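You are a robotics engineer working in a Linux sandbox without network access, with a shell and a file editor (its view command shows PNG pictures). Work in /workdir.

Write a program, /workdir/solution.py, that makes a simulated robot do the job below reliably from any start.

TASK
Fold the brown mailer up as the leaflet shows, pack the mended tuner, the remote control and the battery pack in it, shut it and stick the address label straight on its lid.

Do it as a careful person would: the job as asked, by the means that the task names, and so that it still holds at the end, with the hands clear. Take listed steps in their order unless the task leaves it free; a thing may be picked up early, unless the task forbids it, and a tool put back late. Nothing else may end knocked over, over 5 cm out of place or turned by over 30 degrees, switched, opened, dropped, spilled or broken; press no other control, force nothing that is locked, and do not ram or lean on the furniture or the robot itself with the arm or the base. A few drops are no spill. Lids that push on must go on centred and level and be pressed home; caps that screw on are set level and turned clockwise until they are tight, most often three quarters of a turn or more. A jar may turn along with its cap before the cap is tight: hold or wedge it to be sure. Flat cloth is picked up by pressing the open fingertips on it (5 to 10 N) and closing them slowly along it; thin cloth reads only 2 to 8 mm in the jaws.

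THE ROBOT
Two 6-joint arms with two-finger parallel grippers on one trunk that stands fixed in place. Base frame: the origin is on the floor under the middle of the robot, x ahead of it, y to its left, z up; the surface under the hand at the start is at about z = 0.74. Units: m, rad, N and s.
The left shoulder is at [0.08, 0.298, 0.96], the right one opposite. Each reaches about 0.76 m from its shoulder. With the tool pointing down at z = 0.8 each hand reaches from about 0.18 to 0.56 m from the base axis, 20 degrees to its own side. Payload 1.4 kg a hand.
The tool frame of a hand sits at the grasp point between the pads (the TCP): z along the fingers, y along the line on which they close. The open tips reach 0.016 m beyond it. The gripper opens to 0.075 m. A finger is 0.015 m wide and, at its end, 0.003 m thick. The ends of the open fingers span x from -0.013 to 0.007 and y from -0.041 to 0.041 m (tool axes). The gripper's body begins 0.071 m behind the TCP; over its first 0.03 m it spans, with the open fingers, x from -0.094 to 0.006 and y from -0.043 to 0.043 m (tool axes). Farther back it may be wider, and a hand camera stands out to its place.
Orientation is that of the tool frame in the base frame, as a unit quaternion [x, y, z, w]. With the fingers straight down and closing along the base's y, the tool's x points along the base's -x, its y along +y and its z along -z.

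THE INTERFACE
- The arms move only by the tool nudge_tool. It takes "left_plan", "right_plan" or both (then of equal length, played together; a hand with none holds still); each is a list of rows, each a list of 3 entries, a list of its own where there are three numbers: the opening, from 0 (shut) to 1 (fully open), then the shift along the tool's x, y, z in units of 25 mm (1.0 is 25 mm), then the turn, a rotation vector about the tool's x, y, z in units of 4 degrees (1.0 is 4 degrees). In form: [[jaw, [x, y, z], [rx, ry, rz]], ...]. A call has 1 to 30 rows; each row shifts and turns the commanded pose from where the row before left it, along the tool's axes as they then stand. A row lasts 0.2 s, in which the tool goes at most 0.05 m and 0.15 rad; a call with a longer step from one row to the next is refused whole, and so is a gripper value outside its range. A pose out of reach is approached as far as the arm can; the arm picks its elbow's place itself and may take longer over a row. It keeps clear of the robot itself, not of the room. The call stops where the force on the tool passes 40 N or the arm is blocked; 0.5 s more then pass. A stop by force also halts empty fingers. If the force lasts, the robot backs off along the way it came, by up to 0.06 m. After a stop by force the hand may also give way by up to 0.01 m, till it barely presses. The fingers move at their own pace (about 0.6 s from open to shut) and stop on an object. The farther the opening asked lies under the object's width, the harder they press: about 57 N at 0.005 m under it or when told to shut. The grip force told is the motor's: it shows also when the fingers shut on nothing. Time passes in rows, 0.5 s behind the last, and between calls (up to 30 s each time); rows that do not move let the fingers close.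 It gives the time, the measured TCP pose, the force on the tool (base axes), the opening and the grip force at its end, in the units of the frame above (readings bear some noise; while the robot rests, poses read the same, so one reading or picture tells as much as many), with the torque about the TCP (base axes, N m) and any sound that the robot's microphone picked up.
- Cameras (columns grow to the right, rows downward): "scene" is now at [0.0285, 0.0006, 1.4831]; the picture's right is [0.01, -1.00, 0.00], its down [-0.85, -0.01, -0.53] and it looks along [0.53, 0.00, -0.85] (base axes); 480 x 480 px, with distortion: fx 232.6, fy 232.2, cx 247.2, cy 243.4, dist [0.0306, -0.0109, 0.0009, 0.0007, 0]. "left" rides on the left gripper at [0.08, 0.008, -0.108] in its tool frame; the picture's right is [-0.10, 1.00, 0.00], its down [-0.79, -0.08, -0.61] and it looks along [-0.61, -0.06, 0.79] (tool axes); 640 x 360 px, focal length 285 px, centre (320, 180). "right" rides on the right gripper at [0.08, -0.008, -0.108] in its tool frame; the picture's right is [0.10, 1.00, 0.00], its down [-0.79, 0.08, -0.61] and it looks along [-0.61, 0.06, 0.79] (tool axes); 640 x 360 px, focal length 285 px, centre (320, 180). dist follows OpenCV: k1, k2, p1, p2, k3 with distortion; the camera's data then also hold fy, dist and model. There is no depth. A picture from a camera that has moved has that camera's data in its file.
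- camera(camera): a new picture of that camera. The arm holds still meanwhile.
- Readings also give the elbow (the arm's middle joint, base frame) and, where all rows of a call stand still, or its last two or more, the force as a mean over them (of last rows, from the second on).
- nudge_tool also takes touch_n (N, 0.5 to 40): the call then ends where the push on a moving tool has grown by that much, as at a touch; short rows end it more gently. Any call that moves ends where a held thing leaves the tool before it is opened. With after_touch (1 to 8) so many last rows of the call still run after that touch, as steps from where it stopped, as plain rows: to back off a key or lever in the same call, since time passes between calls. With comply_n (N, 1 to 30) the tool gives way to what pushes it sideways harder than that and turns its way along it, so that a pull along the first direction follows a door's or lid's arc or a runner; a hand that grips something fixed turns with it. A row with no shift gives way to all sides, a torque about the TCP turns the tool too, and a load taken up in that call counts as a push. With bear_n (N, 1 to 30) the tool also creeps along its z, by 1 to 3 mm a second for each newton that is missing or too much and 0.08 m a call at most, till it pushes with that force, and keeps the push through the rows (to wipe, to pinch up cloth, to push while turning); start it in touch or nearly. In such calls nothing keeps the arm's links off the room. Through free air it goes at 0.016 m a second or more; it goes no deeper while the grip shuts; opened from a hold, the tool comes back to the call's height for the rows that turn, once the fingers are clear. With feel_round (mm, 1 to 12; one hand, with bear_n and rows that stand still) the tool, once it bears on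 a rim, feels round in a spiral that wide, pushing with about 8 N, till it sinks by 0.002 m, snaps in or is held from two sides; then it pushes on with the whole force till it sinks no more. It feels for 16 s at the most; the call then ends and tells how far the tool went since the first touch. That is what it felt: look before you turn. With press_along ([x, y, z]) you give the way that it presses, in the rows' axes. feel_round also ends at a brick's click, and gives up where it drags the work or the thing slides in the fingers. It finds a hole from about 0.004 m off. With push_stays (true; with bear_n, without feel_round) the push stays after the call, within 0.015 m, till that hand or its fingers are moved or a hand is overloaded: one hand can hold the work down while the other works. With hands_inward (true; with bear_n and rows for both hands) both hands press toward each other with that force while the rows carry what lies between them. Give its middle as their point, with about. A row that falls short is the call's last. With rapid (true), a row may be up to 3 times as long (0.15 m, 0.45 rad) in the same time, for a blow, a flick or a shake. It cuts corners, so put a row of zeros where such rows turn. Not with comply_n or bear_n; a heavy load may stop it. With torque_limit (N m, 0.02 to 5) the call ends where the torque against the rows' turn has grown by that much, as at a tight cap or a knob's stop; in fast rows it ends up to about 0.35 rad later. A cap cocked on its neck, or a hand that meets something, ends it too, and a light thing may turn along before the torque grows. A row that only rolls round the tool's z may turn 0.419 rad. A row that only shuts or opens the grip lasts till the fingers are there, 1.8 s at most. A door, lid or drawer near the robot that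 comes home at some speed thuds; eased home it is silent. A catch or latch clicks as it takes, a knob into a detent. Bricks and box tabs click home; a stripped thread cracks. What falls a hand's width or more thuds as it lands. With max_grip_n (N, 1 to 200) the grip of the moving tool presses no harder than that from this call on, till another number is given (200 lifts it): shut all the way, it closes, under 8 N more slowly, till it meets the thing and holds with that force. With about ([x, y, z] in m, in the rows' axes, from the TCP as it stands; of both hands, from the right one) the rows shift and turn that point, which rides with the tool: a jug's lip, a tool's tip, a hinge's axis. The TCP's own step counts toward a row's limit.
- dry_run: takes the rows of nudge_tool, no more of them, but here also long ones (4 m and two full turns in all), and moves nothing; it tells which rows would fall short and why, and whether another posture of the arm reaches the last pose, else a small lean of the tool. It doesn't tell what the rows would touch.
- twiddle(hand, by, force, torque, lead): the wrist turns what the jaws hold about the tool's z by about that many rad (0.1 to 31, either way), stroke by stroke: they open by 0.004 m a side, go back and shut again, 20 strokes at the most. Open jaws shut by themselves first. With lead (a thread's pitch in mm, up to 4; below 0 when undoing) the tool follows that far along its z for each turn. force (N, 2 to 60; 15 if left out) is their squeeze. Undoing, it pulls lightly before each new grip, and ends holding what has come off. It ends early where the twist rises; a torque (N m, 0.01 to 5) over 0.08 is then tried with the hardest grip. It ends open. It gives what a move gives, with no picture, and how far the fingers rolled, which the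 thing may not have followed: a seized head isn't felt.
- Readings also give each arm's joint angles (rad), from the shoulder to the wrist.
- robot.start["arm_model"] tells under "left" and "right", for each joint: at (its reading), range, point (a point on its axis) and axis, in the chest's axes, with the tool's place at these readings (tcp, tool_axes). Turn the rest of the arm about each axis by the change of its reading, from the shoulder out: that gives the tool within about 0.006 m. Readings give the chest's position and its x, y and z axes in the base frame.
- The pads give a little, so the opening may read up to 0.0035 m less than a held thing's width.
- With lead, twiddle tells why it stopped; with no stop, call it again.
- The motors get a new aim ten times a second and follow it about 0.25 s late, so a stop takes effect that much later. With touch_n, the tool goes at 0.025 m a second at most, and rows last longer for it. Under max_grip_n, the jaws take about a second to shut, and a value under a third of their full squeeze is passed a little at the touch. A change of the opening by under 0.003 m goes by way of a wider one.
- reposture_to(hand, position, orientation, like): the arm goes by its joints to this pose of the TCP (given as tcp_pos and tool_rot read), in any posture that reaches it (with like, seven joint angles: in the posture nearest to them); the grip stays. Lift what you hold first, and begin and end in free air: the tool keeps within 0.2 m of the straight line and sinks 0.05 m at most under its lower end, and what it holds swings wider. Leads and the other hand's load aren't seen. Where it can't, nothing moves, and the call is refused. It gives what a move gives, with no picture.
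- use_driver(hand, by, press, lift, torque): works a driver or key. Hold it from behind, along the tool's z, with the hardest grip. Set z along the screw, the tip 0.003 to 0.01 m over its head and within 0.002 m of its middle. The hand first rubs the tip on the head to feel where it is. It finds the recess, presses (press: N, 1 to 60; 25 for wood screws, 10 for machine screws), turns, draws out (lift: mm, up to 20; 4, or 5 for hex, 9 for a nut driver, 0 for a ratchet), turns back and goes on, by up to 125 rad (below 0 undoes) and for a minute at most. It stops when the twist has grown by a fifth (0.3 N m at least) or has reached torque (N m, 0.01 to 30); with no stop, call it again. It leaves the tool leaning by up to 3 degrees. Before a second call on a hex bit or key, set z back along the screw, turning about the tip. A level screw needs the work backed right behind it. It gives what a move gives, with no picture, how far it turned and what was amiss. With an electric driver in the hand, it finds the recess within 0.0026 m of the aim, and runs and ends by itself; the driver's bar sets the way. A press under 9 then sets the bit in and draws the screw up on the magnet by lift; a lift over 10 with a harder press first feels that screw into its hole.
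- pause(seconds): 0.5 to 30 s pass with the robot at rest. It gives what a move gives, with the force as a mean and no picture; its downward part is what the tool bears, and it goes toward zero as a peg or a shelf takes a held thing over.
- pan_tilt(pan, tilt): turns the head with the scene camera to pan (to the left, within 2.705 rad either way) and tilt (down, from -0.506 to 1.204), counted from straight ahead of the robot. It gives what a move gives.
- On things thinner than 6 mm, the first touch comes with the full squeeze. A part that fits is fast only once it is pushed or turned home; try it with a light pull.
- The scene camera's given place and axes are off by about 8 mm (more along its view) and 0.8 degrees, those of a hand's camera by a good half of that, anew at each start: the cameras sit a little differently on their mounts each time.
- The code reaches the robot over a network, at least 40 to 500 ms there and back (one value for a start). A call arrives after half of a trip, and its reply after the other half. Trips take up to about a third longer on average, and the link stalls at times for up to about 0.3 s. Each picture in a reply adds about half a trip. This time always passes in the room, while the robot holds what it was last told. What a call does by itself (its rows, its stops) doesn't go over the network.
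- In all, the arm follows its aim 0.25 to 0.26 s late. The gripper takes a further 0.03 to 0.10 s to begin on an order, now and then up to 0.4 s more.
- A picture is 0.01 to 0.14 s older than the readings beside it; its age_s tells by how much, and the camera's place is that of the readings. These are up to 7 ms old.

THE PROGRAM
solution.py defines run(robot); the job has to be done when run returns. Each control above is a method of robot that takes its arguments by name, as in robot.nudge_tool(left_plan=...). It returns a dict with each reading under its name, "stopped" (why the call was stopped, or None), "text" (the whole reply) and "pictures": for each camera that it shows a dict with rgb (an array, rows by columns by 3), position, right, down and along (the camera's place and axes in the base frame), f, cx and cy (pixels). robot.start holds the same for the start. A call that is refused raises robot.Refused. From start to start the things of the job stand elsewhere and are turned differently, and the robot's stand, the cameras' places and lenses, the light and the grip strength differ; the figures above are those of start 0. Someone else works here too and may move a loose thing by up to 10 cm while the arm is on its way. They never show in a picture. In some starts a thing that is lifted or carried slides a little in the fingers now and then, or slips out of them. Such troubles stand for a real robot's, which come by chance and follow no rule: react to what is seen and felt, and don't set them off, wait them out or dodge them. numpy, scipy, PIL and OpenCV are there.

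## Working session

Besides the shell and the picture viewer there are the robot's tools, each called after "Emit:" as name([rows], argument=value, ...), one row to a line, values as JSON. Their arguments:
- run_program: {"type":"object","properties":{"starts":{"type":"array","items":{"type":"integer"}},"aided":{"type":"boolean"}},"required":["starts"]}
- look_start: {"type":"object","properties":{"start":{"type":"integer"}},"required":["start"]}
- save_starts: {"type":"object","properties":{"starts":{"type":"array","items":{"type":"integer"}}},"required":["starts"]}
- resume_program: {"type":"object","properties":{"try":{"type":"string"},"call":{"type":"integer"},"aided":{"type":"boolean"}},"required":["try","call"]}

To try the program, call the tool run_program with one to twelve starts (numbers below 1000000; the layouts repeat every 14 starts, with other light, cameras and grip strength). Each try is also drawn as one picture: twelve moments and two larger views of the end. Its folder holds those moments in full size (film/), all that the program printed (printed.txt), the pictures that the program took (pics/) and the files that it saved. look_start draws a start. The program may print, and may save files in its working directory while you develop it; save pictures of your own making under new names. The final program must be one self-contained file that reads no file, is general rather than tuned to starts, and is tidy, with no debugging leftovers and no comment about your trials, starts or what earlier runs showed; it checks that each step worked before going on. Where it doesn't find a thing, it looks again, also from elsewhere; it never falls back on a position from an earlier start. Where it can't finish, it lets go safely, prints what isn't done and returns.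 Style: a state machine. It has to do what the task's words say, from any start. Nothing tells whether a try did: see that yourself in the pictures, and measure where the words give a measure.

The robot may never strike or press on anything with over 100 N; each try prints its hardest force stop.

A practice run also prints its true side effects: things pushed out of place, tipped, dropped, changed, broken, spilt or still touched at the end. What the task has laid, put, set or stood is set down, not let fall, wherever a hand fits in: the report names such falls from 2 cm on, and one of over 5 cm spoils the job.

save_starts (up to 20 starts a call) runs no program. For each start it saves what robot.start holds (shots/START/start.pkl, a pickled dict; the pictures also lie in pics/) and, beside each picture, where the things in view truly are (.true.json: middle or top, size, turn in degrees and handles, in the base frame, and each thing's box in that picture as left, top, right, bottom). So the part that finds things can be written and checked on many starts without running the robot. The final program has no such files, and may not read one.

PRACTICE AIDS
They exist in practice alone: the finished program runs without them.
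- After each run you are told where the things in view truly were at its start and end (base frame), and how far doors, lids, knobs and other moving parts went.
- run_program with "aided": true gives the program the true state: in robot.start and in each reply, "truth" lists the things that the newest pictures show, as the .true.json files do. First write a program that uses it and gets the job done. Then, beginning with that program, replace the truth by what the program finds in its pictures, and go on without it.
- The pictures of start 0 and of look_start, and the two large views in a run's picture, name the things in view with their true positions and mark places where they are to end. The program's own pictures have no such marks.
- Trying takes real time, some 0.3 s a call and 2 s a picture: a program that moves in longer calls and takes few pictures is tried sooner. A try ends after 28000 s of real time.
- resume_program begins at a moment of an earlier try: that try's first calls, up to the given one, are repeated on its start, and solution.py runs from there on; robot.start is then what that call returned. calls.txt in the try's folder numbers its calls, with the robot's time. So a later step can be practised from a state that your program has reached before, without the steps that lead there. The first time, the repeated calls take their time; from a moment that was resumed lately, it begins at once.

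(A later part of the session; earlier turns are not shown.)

```bash
cd /workdir && ls && wc -l src/*.py && cat build.sh && cat src/a_motion.py
```

```text
build.sh
clear.py
crop.py
ends.sh
last.sh
lg.sh
lib.py
mock.py
mont.py
old
pics
reach.py
runs
shots
solution.py
src
start0
t_cal.py
t_cal2.py
t_cal3.py
t_cal4.py
t_dry.py
t_rect.py
t_scene.py
v
  285 src/a_motion.py
   43 src/b_cam.py
  218 src/c_blank.py
   50 src/d_mailer.py
  127 src/dev.py
  121 src/e_bench.py
    2 src/exp60.py
  157 src/g_walls.py
  195 src/h_sides.py
   45 src/kin.py
    8 src/z_machine.py
 1251 total
cat src/[a-z]_*.py src/dev.py src/$1.py > solution.py
import re

import cv2
import numpy as np
from scipy import ndimage
from scipy.optimize import least_squares
from scipy.spatial.transform import Rotation

# ---------------------------------------------------------------- geometry

X, Y, Z = np.eye(3)
HANDS = ("left", "right")
DOWN = np.diag([-1.0, 1.0, -1.0])
TIP = np.array([0.0, 0.0, 0.016])  # end of the fingers in the tool frame
JAW_MAX = 0.075


def vec(*v):
    return np.array(v, float)


def unit(v):
    return np.asarray(v, float) / np.linalg.norm(v)


def expm(w):
    return cv2.Rodrigues(np.asarray(w, float))[0]


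def logm(R):
    return Rotation.from_matrix(R).as_rotvec()


def rot(axis, deg):
    return expm(unit(axis) * np.radians(deg))


def sind(deg):
    return np.sin(np.radians(deg))


def cosd(deg):
    return np.cos(np.radians(deg))


def wrap(deg, period=360.0):
    return (deg + period / 2) % period - period / 2


def ori(yaw=0.0, pitch=0.0, roll=0.0):
    """Fingers down, leaned by pitch toward the heading yaw, then rolled about themselves."""
    return rot(Z, yaw) @ rot(Y, -pitch) @ DOWN @ rot(Z, roll)


def newton_step(misses, x, size=1e-5):
    """One Gauss-Newton step toward the least squares of misses(x)."""
    r = misses(x)
    J = np.array([misses(x + size * e) - r for e in np.eye(len(x))]).T / size
    return x - np.linalg.lstsq(J, r, rcond=None)[0]


class Failed(Exception):
    """A step did not work."""


def require(condition, otherwise):
    if not condition:
        raise Failed(otherwise)


# ---------------------------------------------------------------- arms

JOINTS = [0, 1, 3, 4, 5, 6]
STIFFNESS = vec(80, 80, 80, 10, 10, 10)  # N m / rad
LAG = vec(0, 0, 0, 0.45, 0.45, 0.45)  # rows by which the wrist follows later than the arm
PLAY = np.radians([0.22, 0.09, 0.0, 0.04, 0.09, 0.08])  # by which a link trails its motor
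# An arm's errors: link angles minus motor readings (6), shift of the tool (3), shift and turn of the camera's mount (6).
ERROR_GUESS = np.r_[np.radians([0.0, 0.0, 0.4, 0.0, 0.0, 0.0]), np.zeros(9)]
ERROR_SPREAD = np.r_[np.radians([0.5, 0.5, 0.5, 3.0, 3.0, 3.0]), [0.002] * 3, [0.004] * 3, [0.008] * 3]
MIDDLE_POSTURE = vec(0.0, 0.55, 1.5, 0.9, 1.57, 0.0)
LIMIT_MARGIN = 0.10
MOST_STRAIN = vec(0.098, 0.28)  # m, rad; a hand that trails its aim by much more counts as blocked


class Pose:
    """Where the fingertips are to be, the opening, and the force that they are to exert."""

    def __init__(self, p, R, jaw=0.0, push=(0, 0, 0)):
        self.p, self.R, self.jaw, self.push = np.array(p, float), R, jaw, np.array(push, float)

    def but(self, by=(0, 0, 0), jaw=None, push=(0, 0, 0)):
        return Pose(self.p + by, self.R, self.jaw if jaw is None else jaw, push)

    def toward(self, other, s):
        return Pose(self.p + s * (other.p - self.p), self.R @ expm(s * logm(self.R.T @ other.R)),
                    self.jaw + s * (other.jaw - self.jaw), self.push + s * (other.push - self.push))


class Arm:
    def __init__(self, start, hand):
        model, chest = start["arm_model"][hand], np.array(start["chest position"])
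        self.hand = hand
        self.side = 1 if hand == "left" else -1
        self.q0 = np.array(model["at"])[JOINTS]
        self.limits = np.array(model["range"])[JOINTS] + [LIMIT_MARGIN, -LIMIT_MARGIN]
        self.limits[2, 0] = 0.42  # the elbow stays bent
        self.points = np.array(model["point"])[JOINTS] + chest
        self.axes = np.array([unit(model["axis"][j]) for j in JOINTS])
        self.R0 = Rotation.from_matrix(np.array(model["tool_axes"]).T).as_matrix()
        self.p0 = np.array(model["tcp"]) + chest + self.R0 @ TIP
        self.read(start)
        self.sent = Pose(self.p0 - self.R0 @ TIP, self.R0, self.width)
        self.way = np.zeros(6)
        self.set_errors(ERROR_GUESS)
        self.miss = 0.0
        self.q_goal = self.drawn = self.q.copy()
        self.goal = Pose(*self.true_fk(self.q)[:2], self.width)

    def read(self, reply):
        self.q = np.array(reply[self.hand + "_joint angles"])[JOINTS]
        self.width = reply[self.hand + "_gripper_width"]
        self.force = np.array(reply[self.hand + "_ft_force"])

    def aim_is_reading(self, reply):
        self.sent = Pose(reply[self.hand + "_tcp_pos"], Rotation.from_quat(reply[self.hand + "_tool_rot"]).as_matrix(), self.sent.jaw)

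    def fk(self, q):
        """Fingertip place, tool axes and Jacobian as the robot itself reckons them."""
        R, t = np.eye(3), np.zeros(3)
        points, axes = np.zeros((6, 3)), np.zeros((6, 3))
        for i in range(6):
            points[i], axes[i] = R @ self.points[i] + t, R @ self.axes[i]
            R = R @ expm(self.axes[i] * (q[i] - self.q0[i]))
            t = points[i] - R @ self.points[i]
        p = R @ self.p0 + t
        a, r = axes.T, (p - points).T
        return p, R @ self.R0, np.concatenate([a[[1, 2, 0]] * r[[2, 0, 1]] - a[[2, 0, 1]] * r[[1, 2, 0]], a])

    def set_errors(self, errors):
        self.errors, self.offset, self.mount = errors, errors[:6], errors[9:]
        self.shift = errors[6:9] + self.fk(MIDDLE_POSTURE)[0] - self.fk(MIDDLE_POSTURE + self.offset)[0]

    def true_fk(self, q):
        p, R, J = self.fk(q + self.offset)
        return p + self.shift, R, J

    def solve(self, p, R, q=None):
        """Joint readings that bring the fingertips to a pose, and by how much they miss it."""
        q = (self.q_goal if q is None else q).copy()
        weight = vec(1, 1, 1, 0.1, 0.1, 0.1)
        for _ in range(60):
            pc, Rc, J = self.true_fk(q)
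            e = weight * np.r_[p - pc, logm(R @ Rc.T)]
            J = weight[:, None] * J
            dq = np.linalg.solve(J.T @ J + 2e-5 * np.eye(6), J.T @ e)
            stuck = ((q <= self.limits[:, 0]) & (dq < 0)) | ((q >= self.limits[:, 1]) & (dq > 0))
            if stuck.any():
                J[:, stuck] = 0
                dq = np.linalg.solve(J.T @ J + 2e-5 * np.eye(6), J.T @ e)
            if np.abs(dq).max() < 1e-4:
                break
            q = np.clip(q + dq * min(1.0, 0.3 / np.abs(dq).max()), *self.limits.T)
        return q, np.linalg.norm(e)

    def friction(self, q):
        """How far each joint trails its aim (rad); the shoulder's share grows with its load."""
        shoulder = np.clip(0.0165 + 0.016 * np.sin(q[1]), 0.010, 0.031)
        return vec(0.005, shoulder, 0.0175, 0.015, 0.0125, 0.0125) + PLAY

    @property
    def now(self):
        return Pose(*self.true_fk(self.q - PLAY * self.way)[:2], self.goal.jaw)

    def aims(self, poses, lead):
        """Aims for a run of poses; each joint's aim leads by its friction and by the push asked for."""
        aims = []
        if not self.goal.push.any():
            self.drawn = self.q - PLAY * self.way
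        for pose in poses:
            q, miss = self.solve(pose.p, pose.R)
            self.miss = max(self.miss, miss)
            J = self.fk(q)[2]
            give = J[:3].T @ pose.push / STIFFNESS
            give /= max(1.0, *np.linalg.norm((J @ give).reshape(2, 3), axis=1) / MOST_STRAIN)
            change = q + 0.2 * give - self.drawn
            moving = np.abs(change) > 0.002
            self.way = np.where(moving, np.sign(change), self.way)
            self.drawn = self.drawn + change * moving
            aim = np.clip(q + lead * self.way * self.friction(q) + give + LAG * (q - self.q_goal), *(self.limits + [-0.03, 0.03]).T)
            p, R, _ = self.fk(aim)
            aims.append(Pose(p - R @ TIP, R, pose.jaw))
            self.q_goal, self.goal = q, pose
        return aims

    def row(self, aim):
        shift = self.sent.R.T @ (aim.p - self.sent.p)
        turn = np.degrees(logm(self.sent.R.T @ aim.R))
        self.sent = aim
        return [float(np.clip(aim.jaw / JAW_MAX, 0, 1)), (shift / 0.025).tolist(), (turn / 4).tolist()]


def between(first, keys, shift, turn, load=np.inf):
    """Fills in steps between keys, each {arm: Pose}, so that none is longer than the bounds."""
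    last, steps = dict(first), []
    for key in keys:
        n = 1
        for arm, pose in key.items():
            was = last[arm]
            size = max(np.linalg.norm(pose.p - was.p) / shift, np.linalg.norm(logm(was.R.T @ pose.R)) / turn,
                       np.linalg.norm(pose.push - was.push) / load)
            n = max(n, int(np.ceil(size - 1e-6)))
        steps += [{arm: was.toward(key.get(arm, was), i / n) for arm, was in last.items()} for i in range(1, n + 1)]
        last.update(key)
    return steps


class Body:
    def __init__(self, robot):
        self.robot = robot
        self.arms = {hand: Arm(robot.start, hand) for hand in HANDS}
        self.left, self.right = self.arms["left"], self.arms["right"]
        self.both = (self.left, self.right)
        self.reply = robot.start
        self.clicks = 0

    def other(self, arm):
        return self.right if arm is self.left else self.left

    def take(self, reply):
        self.reply = reply
        self.clicks += sum(line.count("click") for line in reply["text"].splitlines() if line.startswith("heard"))
        for arm in self.arms.values():
            arm.read(reply)
            if "commanded pose is now the measured one" in reply["text"]:
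                arm.aim_is_reading(reply)
        for arm in self.arms.values():
            if arm.hand + " hand out of reach" in reply["text"]:
                self.agree_on_aim(arm)

    def agree_on_aim(self, arm):
        """After a row has fallen short the robot's aim is unknown: it is set to where the hand is."""
        arm.aim_is_reading(self.reply)
        try:
            self.take(self.robot.reposture_to(hand=arm.hand, position=self.reply[arm.hand + "_tcp_pos"],
                                              orientation=self.reply[arm.hand + "_tool_rot"], like=self.reply[arm.hand + "_joint angles"]))
        except self.robot.Refused as refusal:
            print("The hand's aim could not be set:", refusal)

    def move(self, *keys, speed=0.12, rest=1, lead=1.0, **options):
        """Goes through keys, each {arm: Pose}; the arms of one key arrive together."""
        arms = [arm for arm in self.arms.values() if any(arm in key for key in keys)]
        steps = between({arm: arm.goal for arm in arms}, keys, 0.2 * speed, min(0.1, 0.02 + speed), min(2.5, 40 * speed))
        steps += steps[-1:] * rest
        for i in range(0, len(steps), 26):
            aims = zip(*[arm.aims([step[arm] for step in steps[i:i + 26]], lead) for arm in arms])
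            self.play([dict(zip(arms, aim)) for aim in aims], options)

    def catch_up(self, arms, within=0.004):
        """Hands that friction has held back pull harder, till they are level with their goals."""
        for _ in range(3):
            behind = {arm: (arm.goal.p - arm.now.p) * [1, 1, 0] for arm in arms}
            if max(np.linalg.norm(lag) for lag in behind.values()) < within:
                return
            self.move({arm: arm.goal.but(push=arm.goal.push + np.clip(170 * lag, -3, 3)) for arm, lag in behind.items()}, speed=0.03)

    def grip(self, arms, jaw, force=200, rest=3):
        """Sets the opening of some hands, which otherwise go on as they are."""
        self.move({arm: arm.goal.but(jaw=jaw, push=arm.goal.push) for arm in arms}, rest=rest, max_grip_n=force)

    def play(self, aims, options):
        """Sends aims as rows. A stop because the fingers lost touch is passed over; any other one fails the step."""
        while aims:
            before = {arm: arm.sent for arm in self.arms.values()}
            aims = between({arm: arm.sent for arm in aims[0]}, aims, 0.049, 0.148)
            plans = {arm.hand + "_plan": [arm.row(aim[arm]) for aim in aims[:30]] for arm in aims[0]}
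            self.take(self.robot.nudge_tool(**plans, **options))
            stop = re.search(r"stopped in row (\d+).*left the tool", self.reply["text"])
            if stop:
                aims = [{**before, **aim} for aim in aims[int(stop[1]) - 1:]]
            elif self.reply["stopped"]:
                for arm in self.arms.values():
                    arm.q_goal, arm.goal = arm.q.copy(), arm.now
                raise Failed("the arms were stopped: " + str(self.reply["stopped"]))
            else:
                aims = aims[30:]
```

```bash
cd /workdir && cat src/b_cam.py src/c_blank.py src/d_mailer.py
```

```text
# ---------------------------------------------------------------- pictures

class View:
    """A picture with its camera; p and R (columns right, down, along) may be corrected afterwards."""

    def __init__(self, picture):
        self.rgb = np.asarray(picture["rgb"], np.uint8)
        self.p = np.array(picture["position"], float)
        self.R = Rotation.from_matrix(np.array([picture[k] for k in ("right", "down", "along")]).T).as_matrix()
        self.f = vec(picture["f"], picture.get("fy", picture["f"]))
        self.c = vec(picture["cx"], picture["cy"]) - 0.5
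        self.dist = np.array(picture.get("dist", np.zeros(5)), float)
        self.size = self.rgb.shape[1::-1]

    def project(self, points, p=None, R=None):
        local = (np.asarray(points) - (self.p if p is None else p)) @ (self.R if R is None else R)
        depth = np.maximum(local[..., 2], 1e-3)
        x, y = np.clip(local[..., 0] / depth, -2, 2), np.clip(local[..., 1] / depth, -2, 2)
        k1, k2, p1, p2, _ = self.dist
        r2 = np.minimum(x * x + y * y, 2.5)
        gain = 1 + k1 * r2 + k2 * r2 * r2
        xd = x * gain + 2 * p1 * x * y + p2 * (r2 + 2 * x * x)
        yd = y * gain + p1 * (r2 + 2 * y * y) + 2 * p2 * x * y
        return np.stack([xd, yd], -1) * self.f + self.c

    def rays(self, pixels):
        K = np.array([[self.f[0], 0, self.c[0]], [0, self.f[1], self.c[1]], [0, 0, 1]])
        xy = cv2.undistortPoints(np.asarray(pixels, float).reshape(-1, 1, 2), K, self.dist).reshape(-1, 2)
        return np.c_[xy, np.ones(len(xy))] @ self.R.T

    def on_level(self, pixels, z):
        rays = self.rays(pixels)
        return self.p + rays * ((z - self.p[2]) / rays[:, 2:])

    def inside(self, pixels, margin=0):
        return ((pixels >= margin) & (pixels <= np.array(self.size) - 1 - margin)).all(-1)

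    def warp(self, points, image=None):
        """The picture's colours at a grid of points."""
        uv = self.project(points).astype(np.float32)
        return cv2.remap(self.rgb if image is None else image, uv[..., 0], uv[..., 1], cv2.INTER_LINEAR)


# ---------------------------------------------------------------- the flat blank
# The mailer's own axes: u from the front wall to the lid, v to the left, origin under the middle of its floor.

CARD = 0.003
SLOT = 0.0045


def crease_list():
    """The creases, cuts and slots of the flat blank: two ends and the width of the dark band."""
    lines = [((u, -half), (u, half), 0.006) for u, half in ((-0.064, 0.096), (0.064, 0.096), (0.1377, 0.088), (0.262, 0.084))]
    for s in (1, -1):
        lines += [((-0.058, s * 0.103), (0.058, s * 0.103), 0.006), ((-0.056, s * 0.18), (0.056, s * 0.18), 0.012),
                  ((-0.126, s * 0.1002), (-0.072, s * 0.1002), 0.006), ((0.072, s * 0.1002), (0.126, s * 0.1002), 0.006),
                  ((0.146, s * 0.092), (0.254, s * 0.092), 0.006)]
        for t in (1, -1):
            lines += [((t * 0.0662, s * 0.11), (t * 0.0662, s * 0.154), 0.002), ((t * 0.022, s * 0.0968), (t * 0.045, s * 0.0968), SLOT)]
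    return lines


def crease_pieces(length):
    """The creases cut in short pieces: middles, directions, widths."""
    pieces = []
    for a, b, width in crease_list():
        a, b = vec(*a, CARD), vec(*b, CARD)
        n = max(1, round(np.linalg.norm(b - a) / length))
        pieces += [(a + (b - a) * (i + 0.5) / n, unit(b - a), width) for i in range(n)]
    return [np.array(column) for column in zip(*pieces)]


class Frame:
    def __init__(self, origin, yaw):
        self.o, self.yaw, self.R = np.array(origin, float), yaw, rot(Z, yaw)

    def out(self, points):
        return self.o + np.asarray(points, float) @ self.R.T

    def into(self, points):
        return (np.asarray(points, float) - self.o) @ self.R

    def toward(self, other, share):
        return Frame(self.o + share * (other.o - self.o), self.yaw + share * (other.yaw - self.yaw))


def brownness(rgb):
    """Where a picture shows card or wood."""
    r, g, b = cv2.GaussianBlur(rgb, (0, 0), 1.0).astype(np.float32).transpose(2, 0, 1) + 1
    return (r > 1.25 * b) & (r > 1.02 * g) & (g > 1.1 * b) & (r > 55)


def log_grey(view):
    """Log brightness; not a number where the picture is not brown."""
    grey = np.log(view.rgb.astype(np.float32) @ np.float32([0.35, 0.55, 0.1]) + 4)
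    grey[~ndimage.binary_erosion(ndimage.binary_closing(brownness(view.rgb), iterations=3))] = np.nan
    return grey


def darkness_map(view, frame, us, vs, step):
    """Narrow dark bands, seen from above on a grid in a frame."""
    u, v = np.meshgrid(np.arange(*us, step), np.arange(*vs, step), indexing="ij")
    points = frame.out(np.stack([u, v, np.full_like(u, CARD)], -1))
    grey = view.warp(points, log_grey(view))
    known = np.isfinite(grey) & view.inside(view.project(points), 2)
    grey, weight = np.where(known, grey, 0).astype(np.float32), known.astype(np.float32)

    def blur(size):
        return cv2.GaussianBlur(grey, (0, 0), size / step) / (cv2.GaussianBlur(weight, (0, 0), size / step) + 1e-6)

    return np.clip(blur(0.006) - blur(0.002), -0.03, 0.03) * weight


def match_creases(view, near, reach, turns):
    """The blank's frame by a search within reach of near, and how well the creases match there."""
    step, us, vs = 0.002, vec(-0.13, 0.28), vec(-0.2, 0.2)
    shape = (len(np.arange(*us, step)), len(np.arange(*vs, step)))
    drawn, card = np.zeros(shape, np.float32), np.zeros(shape, np.float32)

    def cell(p):
        return round((p[1] - vs[0]) / step), round((p[0] - us[0]) / step)

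    for a, b, width in crease_list():
        cv2.line(drawn, cell(a), cell(b), 1.0, max(2, round(width / step) - 1))
    for a, b in (((-0.125, -0.14), (0.125, 0.14)), ((-0.055, -0.2), (0.055, 0.2)), ((0.1, -0.1), (0.28, 0.1))):
        cv2.rectangle(card, cell(a), cell(b), 1.0, -1)
    pattern = (cv2.GaussianBlur(drawn, (0, 0), 1.2) - cv2.GaussianBlur(drawn, (0, 0), 3.5)) * card
    best = (-1.0, near)
    for turn in turns:
        frame = Frame(near.o, near.yaw + turn)
        dark = darkness_map(view, frame, us + [-reach, reach], vs + [-reach, reach], step)
        energy = cv2.matchTemplate(dark * dark, card, cv2.TM_CCORR) + 2e-5 * card.sum()
        score = cv2.matchTemplate(dark, pattern, cv2.TM_CCORR) / np.sqrt(energy * (pattern ** 2).sum())
        i, j = np.unravel_index(score.argmax(), score.shape)
        if score[i, j] > best[0]:
            best = (score[i, j], Frame(frame.out([i * step - reach, j * step - reach, 0]), frame.yaw))
    return best[1], best[0]


def find_creases(view, frame, reach, length=0.02):
    """Pieces of crease near where a frame puts them: their middles and directions, and the pixels where they are seen."""
    middles, ways, widths = crease_pieces(length)
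    across = np.abs(np.cross(Z, ways))
    step = 0.0005
    offsets = np.arange(-reach - 0.024, reach + 0.0241, step)
    along = np.linspace(-0.45, 0.45, 15) * length
    points = frame.out(middles[:, None, None] + along[None, :, None, None] * ways[:, None, None]
                       + offsets[None, None, :, None] * across[:, None, None])
    flat = points.reshape(-1, len(offsets), 3)
    grey = np.where(view.inside(view.project(flat), 2), view.warp(flat, log_grey(view)), np.nan)
    dips = []
    for width, profile in zip(widths, grey.reshape(points.shape[:3]).mean(1)):
        gap = round((0.5 * width + 0.002) / step)
        smooth = ndimage.gaussian_filter1d(profile, 0.2 * width / step, truncate=2)
        before, after = np.roll(smooth, gap) - smooth, np.roll(smooth, -gap) - smooth
        dip = np.nan_to_num((before + after) / 2 - 0.25 * np.maximum(np.abs(before - after) - 0.1, 0), nan=-1)
        dips.append(dip / 0.06 * (dip < 0.25) if width > 0.005 else dip / 0.1)
    dips = np.array(dips)
    guess = np.zeros(len(dips))
    if reach > 0.004:
        votes = np.clip(dips - 0.2, 0, np.where(widths > 0.005, 1, 2)[:, None])
        for axis in (0, 1):
            group = across[:, axis] > 0.5
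            guess[group] = best_shear(votes[group], middles[group], offsets, reach)
    near = np.where(np.abs(offsets - guess[:, None]) <= min(reach, 0.004), dips, -1)
    rows, k = np.arange(len(near)), near.argmax(1).clip(1, len(offsets) - 2)
    good = (near[rows, k] > 0.4) & (np.minimum(near[rows, k - 1], near[rows, k + 1]) > 0) & (widths != SLOT)
    return middles[good], ways[good], view.project(frame.out(middles + offsets[k, None] * across))[good]


def best_shear(votes, middles, offsets, reach):
    """The offsets, linear over the blank, that collect the most votes."""
    step = offsets[1] - offsets[0]
    weight = votes.max(1) + 1e-6
    places = middles[:, :2] - np.average(middles[:, :2], 0, weight)
    slopes = np.linspace(-1, 1, 17) * min(0.08, 4 * reach)
    a, b, c = np.meshgrid(slopes, slopes, np.arange(-reach, reach, 2 * step), indexing="ij")
    trials = np.c_[a.ravel(), b.ravel()] @ places.T + c.reshape(-1, 1)
    index = np.rint((trials - offsets[0]) / step).astype(int).clip(0, len(offsets) - 1)
    return trials[votes[np.arange(len(votes)), index].sum(1).argmax()]


def line_misses(view, frame, seen, p=None, R=None):
    """By how many pixels the seen pieces lie beside their lines."""
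    middles, ways, pixels = seen
    a = view.project(frame.out(middles), p, R)
    d = view.project(frame.out(middles + 0.002 * ways), p, R) - a
    return (d[:, 0] * (pixels - a)[:, 1] - d[:, 1] * (pixels - a)[:, 0]) / (np.linalg.norm(d, axis=1) + 1e-9)


# ---------------------------------------------------------------- the arms' true geometry

class HandView(View):
    """A hand camera's picture, placed by the arm's corrected geometry."""

    def __init__(self, picture, arm):
        super().__init__(picture)
        p, R, _ = arm.fk(arm.q)
        self.arm, self.q, self.width = arm, arm.q - PLAY * arm.way, arm.width
        self.on_tool = R.T @ (self.p - p), R.T @ self.R
        self.place()

    def mounted(self):
        return self.on_tool[0] + self.arm.mount[:3], expm(self.arm.mount[3:]) @ self.on_tool[1]

    def place(self):
        p, R, _ = self.arm.true_fk(self.q)
        place, axes = self.mounted()
        self.p, self.R = p + R @ place, R @ axes


def finger_corners(width):
    return np.array([[0.0065, s * (width / 2 + 0.0012), 0.0] for s in (1, -1)])


def find_fingertips(views):
    """Pixels of the two fingers' corners, from pictures with the same opening."""
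    view = views[0]
    grey = np.percentile([v.rgb[..., 0] for v in views], 70, axis=0).astype(np.float32)
    found = []
    for x, y in view.project(finger_corners(view.width), *view.mounted()).astype(int):
        patch = cv2.resize(grey[y - 20:y + 20, x - 20:x + 20], None, fx=4, fy=4, interpolation=cv2.INTER_CUBIC)
        labels, _ = ndimage.label(patch < (np.percentile(patch, 2) + np.percentile(patch, 70)) / 2)
        rows, columns = np.nonzero(labels == np.bincount(labels[labels > 0]).argmax())
        top = rows < rows.min() + 6
        found.append((vec(columns[top].mean() + 0.5, rows.min()) / 4 - 0.5) + [x - 20, y - 20])
    return np.array(found)


def fit_arms(views, frame, tips):
    """Fits the arms' errors and the blank's frame to the creases and fingertips seen; gives the frame."""
    first = {view.arm: view for view in views}

    def apply(x):
        for arm, errors in zip(first, x[3:].reshape(len(first), -1)):
            if not np.array_equal(errors, arm.errors):
                arm.set_errors(errors.copy())
                for view in views:
                    if view.arm is arm:
                        view.place()
        blank = Frame(frame.o + [x[0], x[1], 0], frame.yaw + np.degrees(x[2]))
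        return blank, np.concatenate([line_misses(view, blank, view.seen) for view in views])

    def misses(x):
        out = [apply(x)[1] * weights, x[:3] / [0.03, 0.03, 0.05]]
        for arm, view in first.items():
            out.append((arm.errors - ERROR_GUESS) / ERROR_SPREAD)
            if arm in tips:
                out.append(2 * (view.project(finger_corners(view.width), *view.mounted()) - tips[arm]).ravel())
        return np.concatenate(out)

    x, weights = np.concatenate([np.zeros(3)] + [arm.errors for arm in first]), 0.4
    for scale in (20.0, 4.0, 2.0, 1.5, 1.5):
        x = newton_step(misses, x)
        blank, missed = apply(x)
        weights = 0.4 / np.sqrt(1 + (missed / scale) ** 4)
    for arm in first:
        arm.goal = Pose(*arm.true_fk(arm.q_goal)[:2], arm.goal.jaw)
    return blank


# ---------------------------------------------------------------- the mailer as it folds

def panel_table():
    """Each panel's parent, hinge point, hinge axis and outline, all on the flat blank. Paired panels are (name, side)."""
    def both_sides(*half):
        return list(half) + [(u, -v) for u, v in half[::-1]]

    table = {"floor": (None, (0, 0), Y, both_sides((-0.064, 0.103), (0.064, 0.103))),
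             "front": ("floor", (-0.064, 0), Y, both_sides((-0.064, 0.1005), (-0.137, 0.1005))),
             "back": ("floor", (0.064, 0), -Y, both_sides((0.064, 0.1005), (0.1377, 0.1005))),
             "lid": ("back", (0.1377, 0), -Y, both_sides((0.1377, 0.092), (0.262, 0.092))),
             "tuck": ("lid", (0.262, 0), -Y, both_sides((0.262, 0.088), (0.305, 0.088), (0.323, 0.08), (0.3295, 0.062)))}
    for s in (1, -1):
        def add(name, parent, hinge, *outline):
            table[name, s] = (parent, (0, s * hinge), s * X, [(u, s * v) for u, v in outline])

        for name, t in (("front", -1), ("back", 1)):
            ear = (0.067, 0.1005), (0.067, 0.157), (0.071, 0.161), (0.119, 0.161), (0.133, 0.136), (0.1346, 0.1005)
            add(name + " ear", name, 0.1005, *[(t * u, v) for u, v in ear])
        add("outer", "floor", 0.103, (-0.0653, 0.103), (-0.0653, 0.1766), (0.0653, 0.1766), (0.0653, 0.103))
        add("top", ("outer", s), 0.1766, (-0.061, 0.1766), (-0.061, 0.1833), (0.061, 0.1833), (0.061, 0.1766))
        add("inner", ("top", s), 0.1833, (-0.061, 0.1833), (-0.058, 0.254), (0.058, 0.254), (0.061, 0.1833))
        add("wing", "lid", 0.092, (0.141, 0.092), (0.165, 0.132), (0.193, 0.157), (0.232, 0.157), (0.2554, 0.092))
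    return {name: (parent, vec(*hinge, CARD / 2), axis, np.array([(u, v, CARD / 2) for u, v in outline]))
            for name, (parent, hinge, axis, outline) in table.items()}


PANELS = panel_table()


def placement(panel, folds):
    """The turn and shift that take a panel from the flat blank to where the folds (degrees by panel) put it."""
    parent, hinge, axis, _ = PANELS[panel]
    if parent is None:
        return np.eye(3), np.zeros(3)
    R, t = placement(parent, folds)
    turn = rot(axis, folds.get(panel, 0.0))
    return R @ turn, t + R @ (hinge - turn @ hinge)


def folded(panel, folds, points):
    R, t = placement(panel, folds)
    return np.asarray(points, float) @ R.T + t


def crease_moment(deg, length):
    """The moment (N m) with which a crease of some length resists its first folding."""
    return 1.1 * length * np.clip(deg / 10, 0, 1)
```

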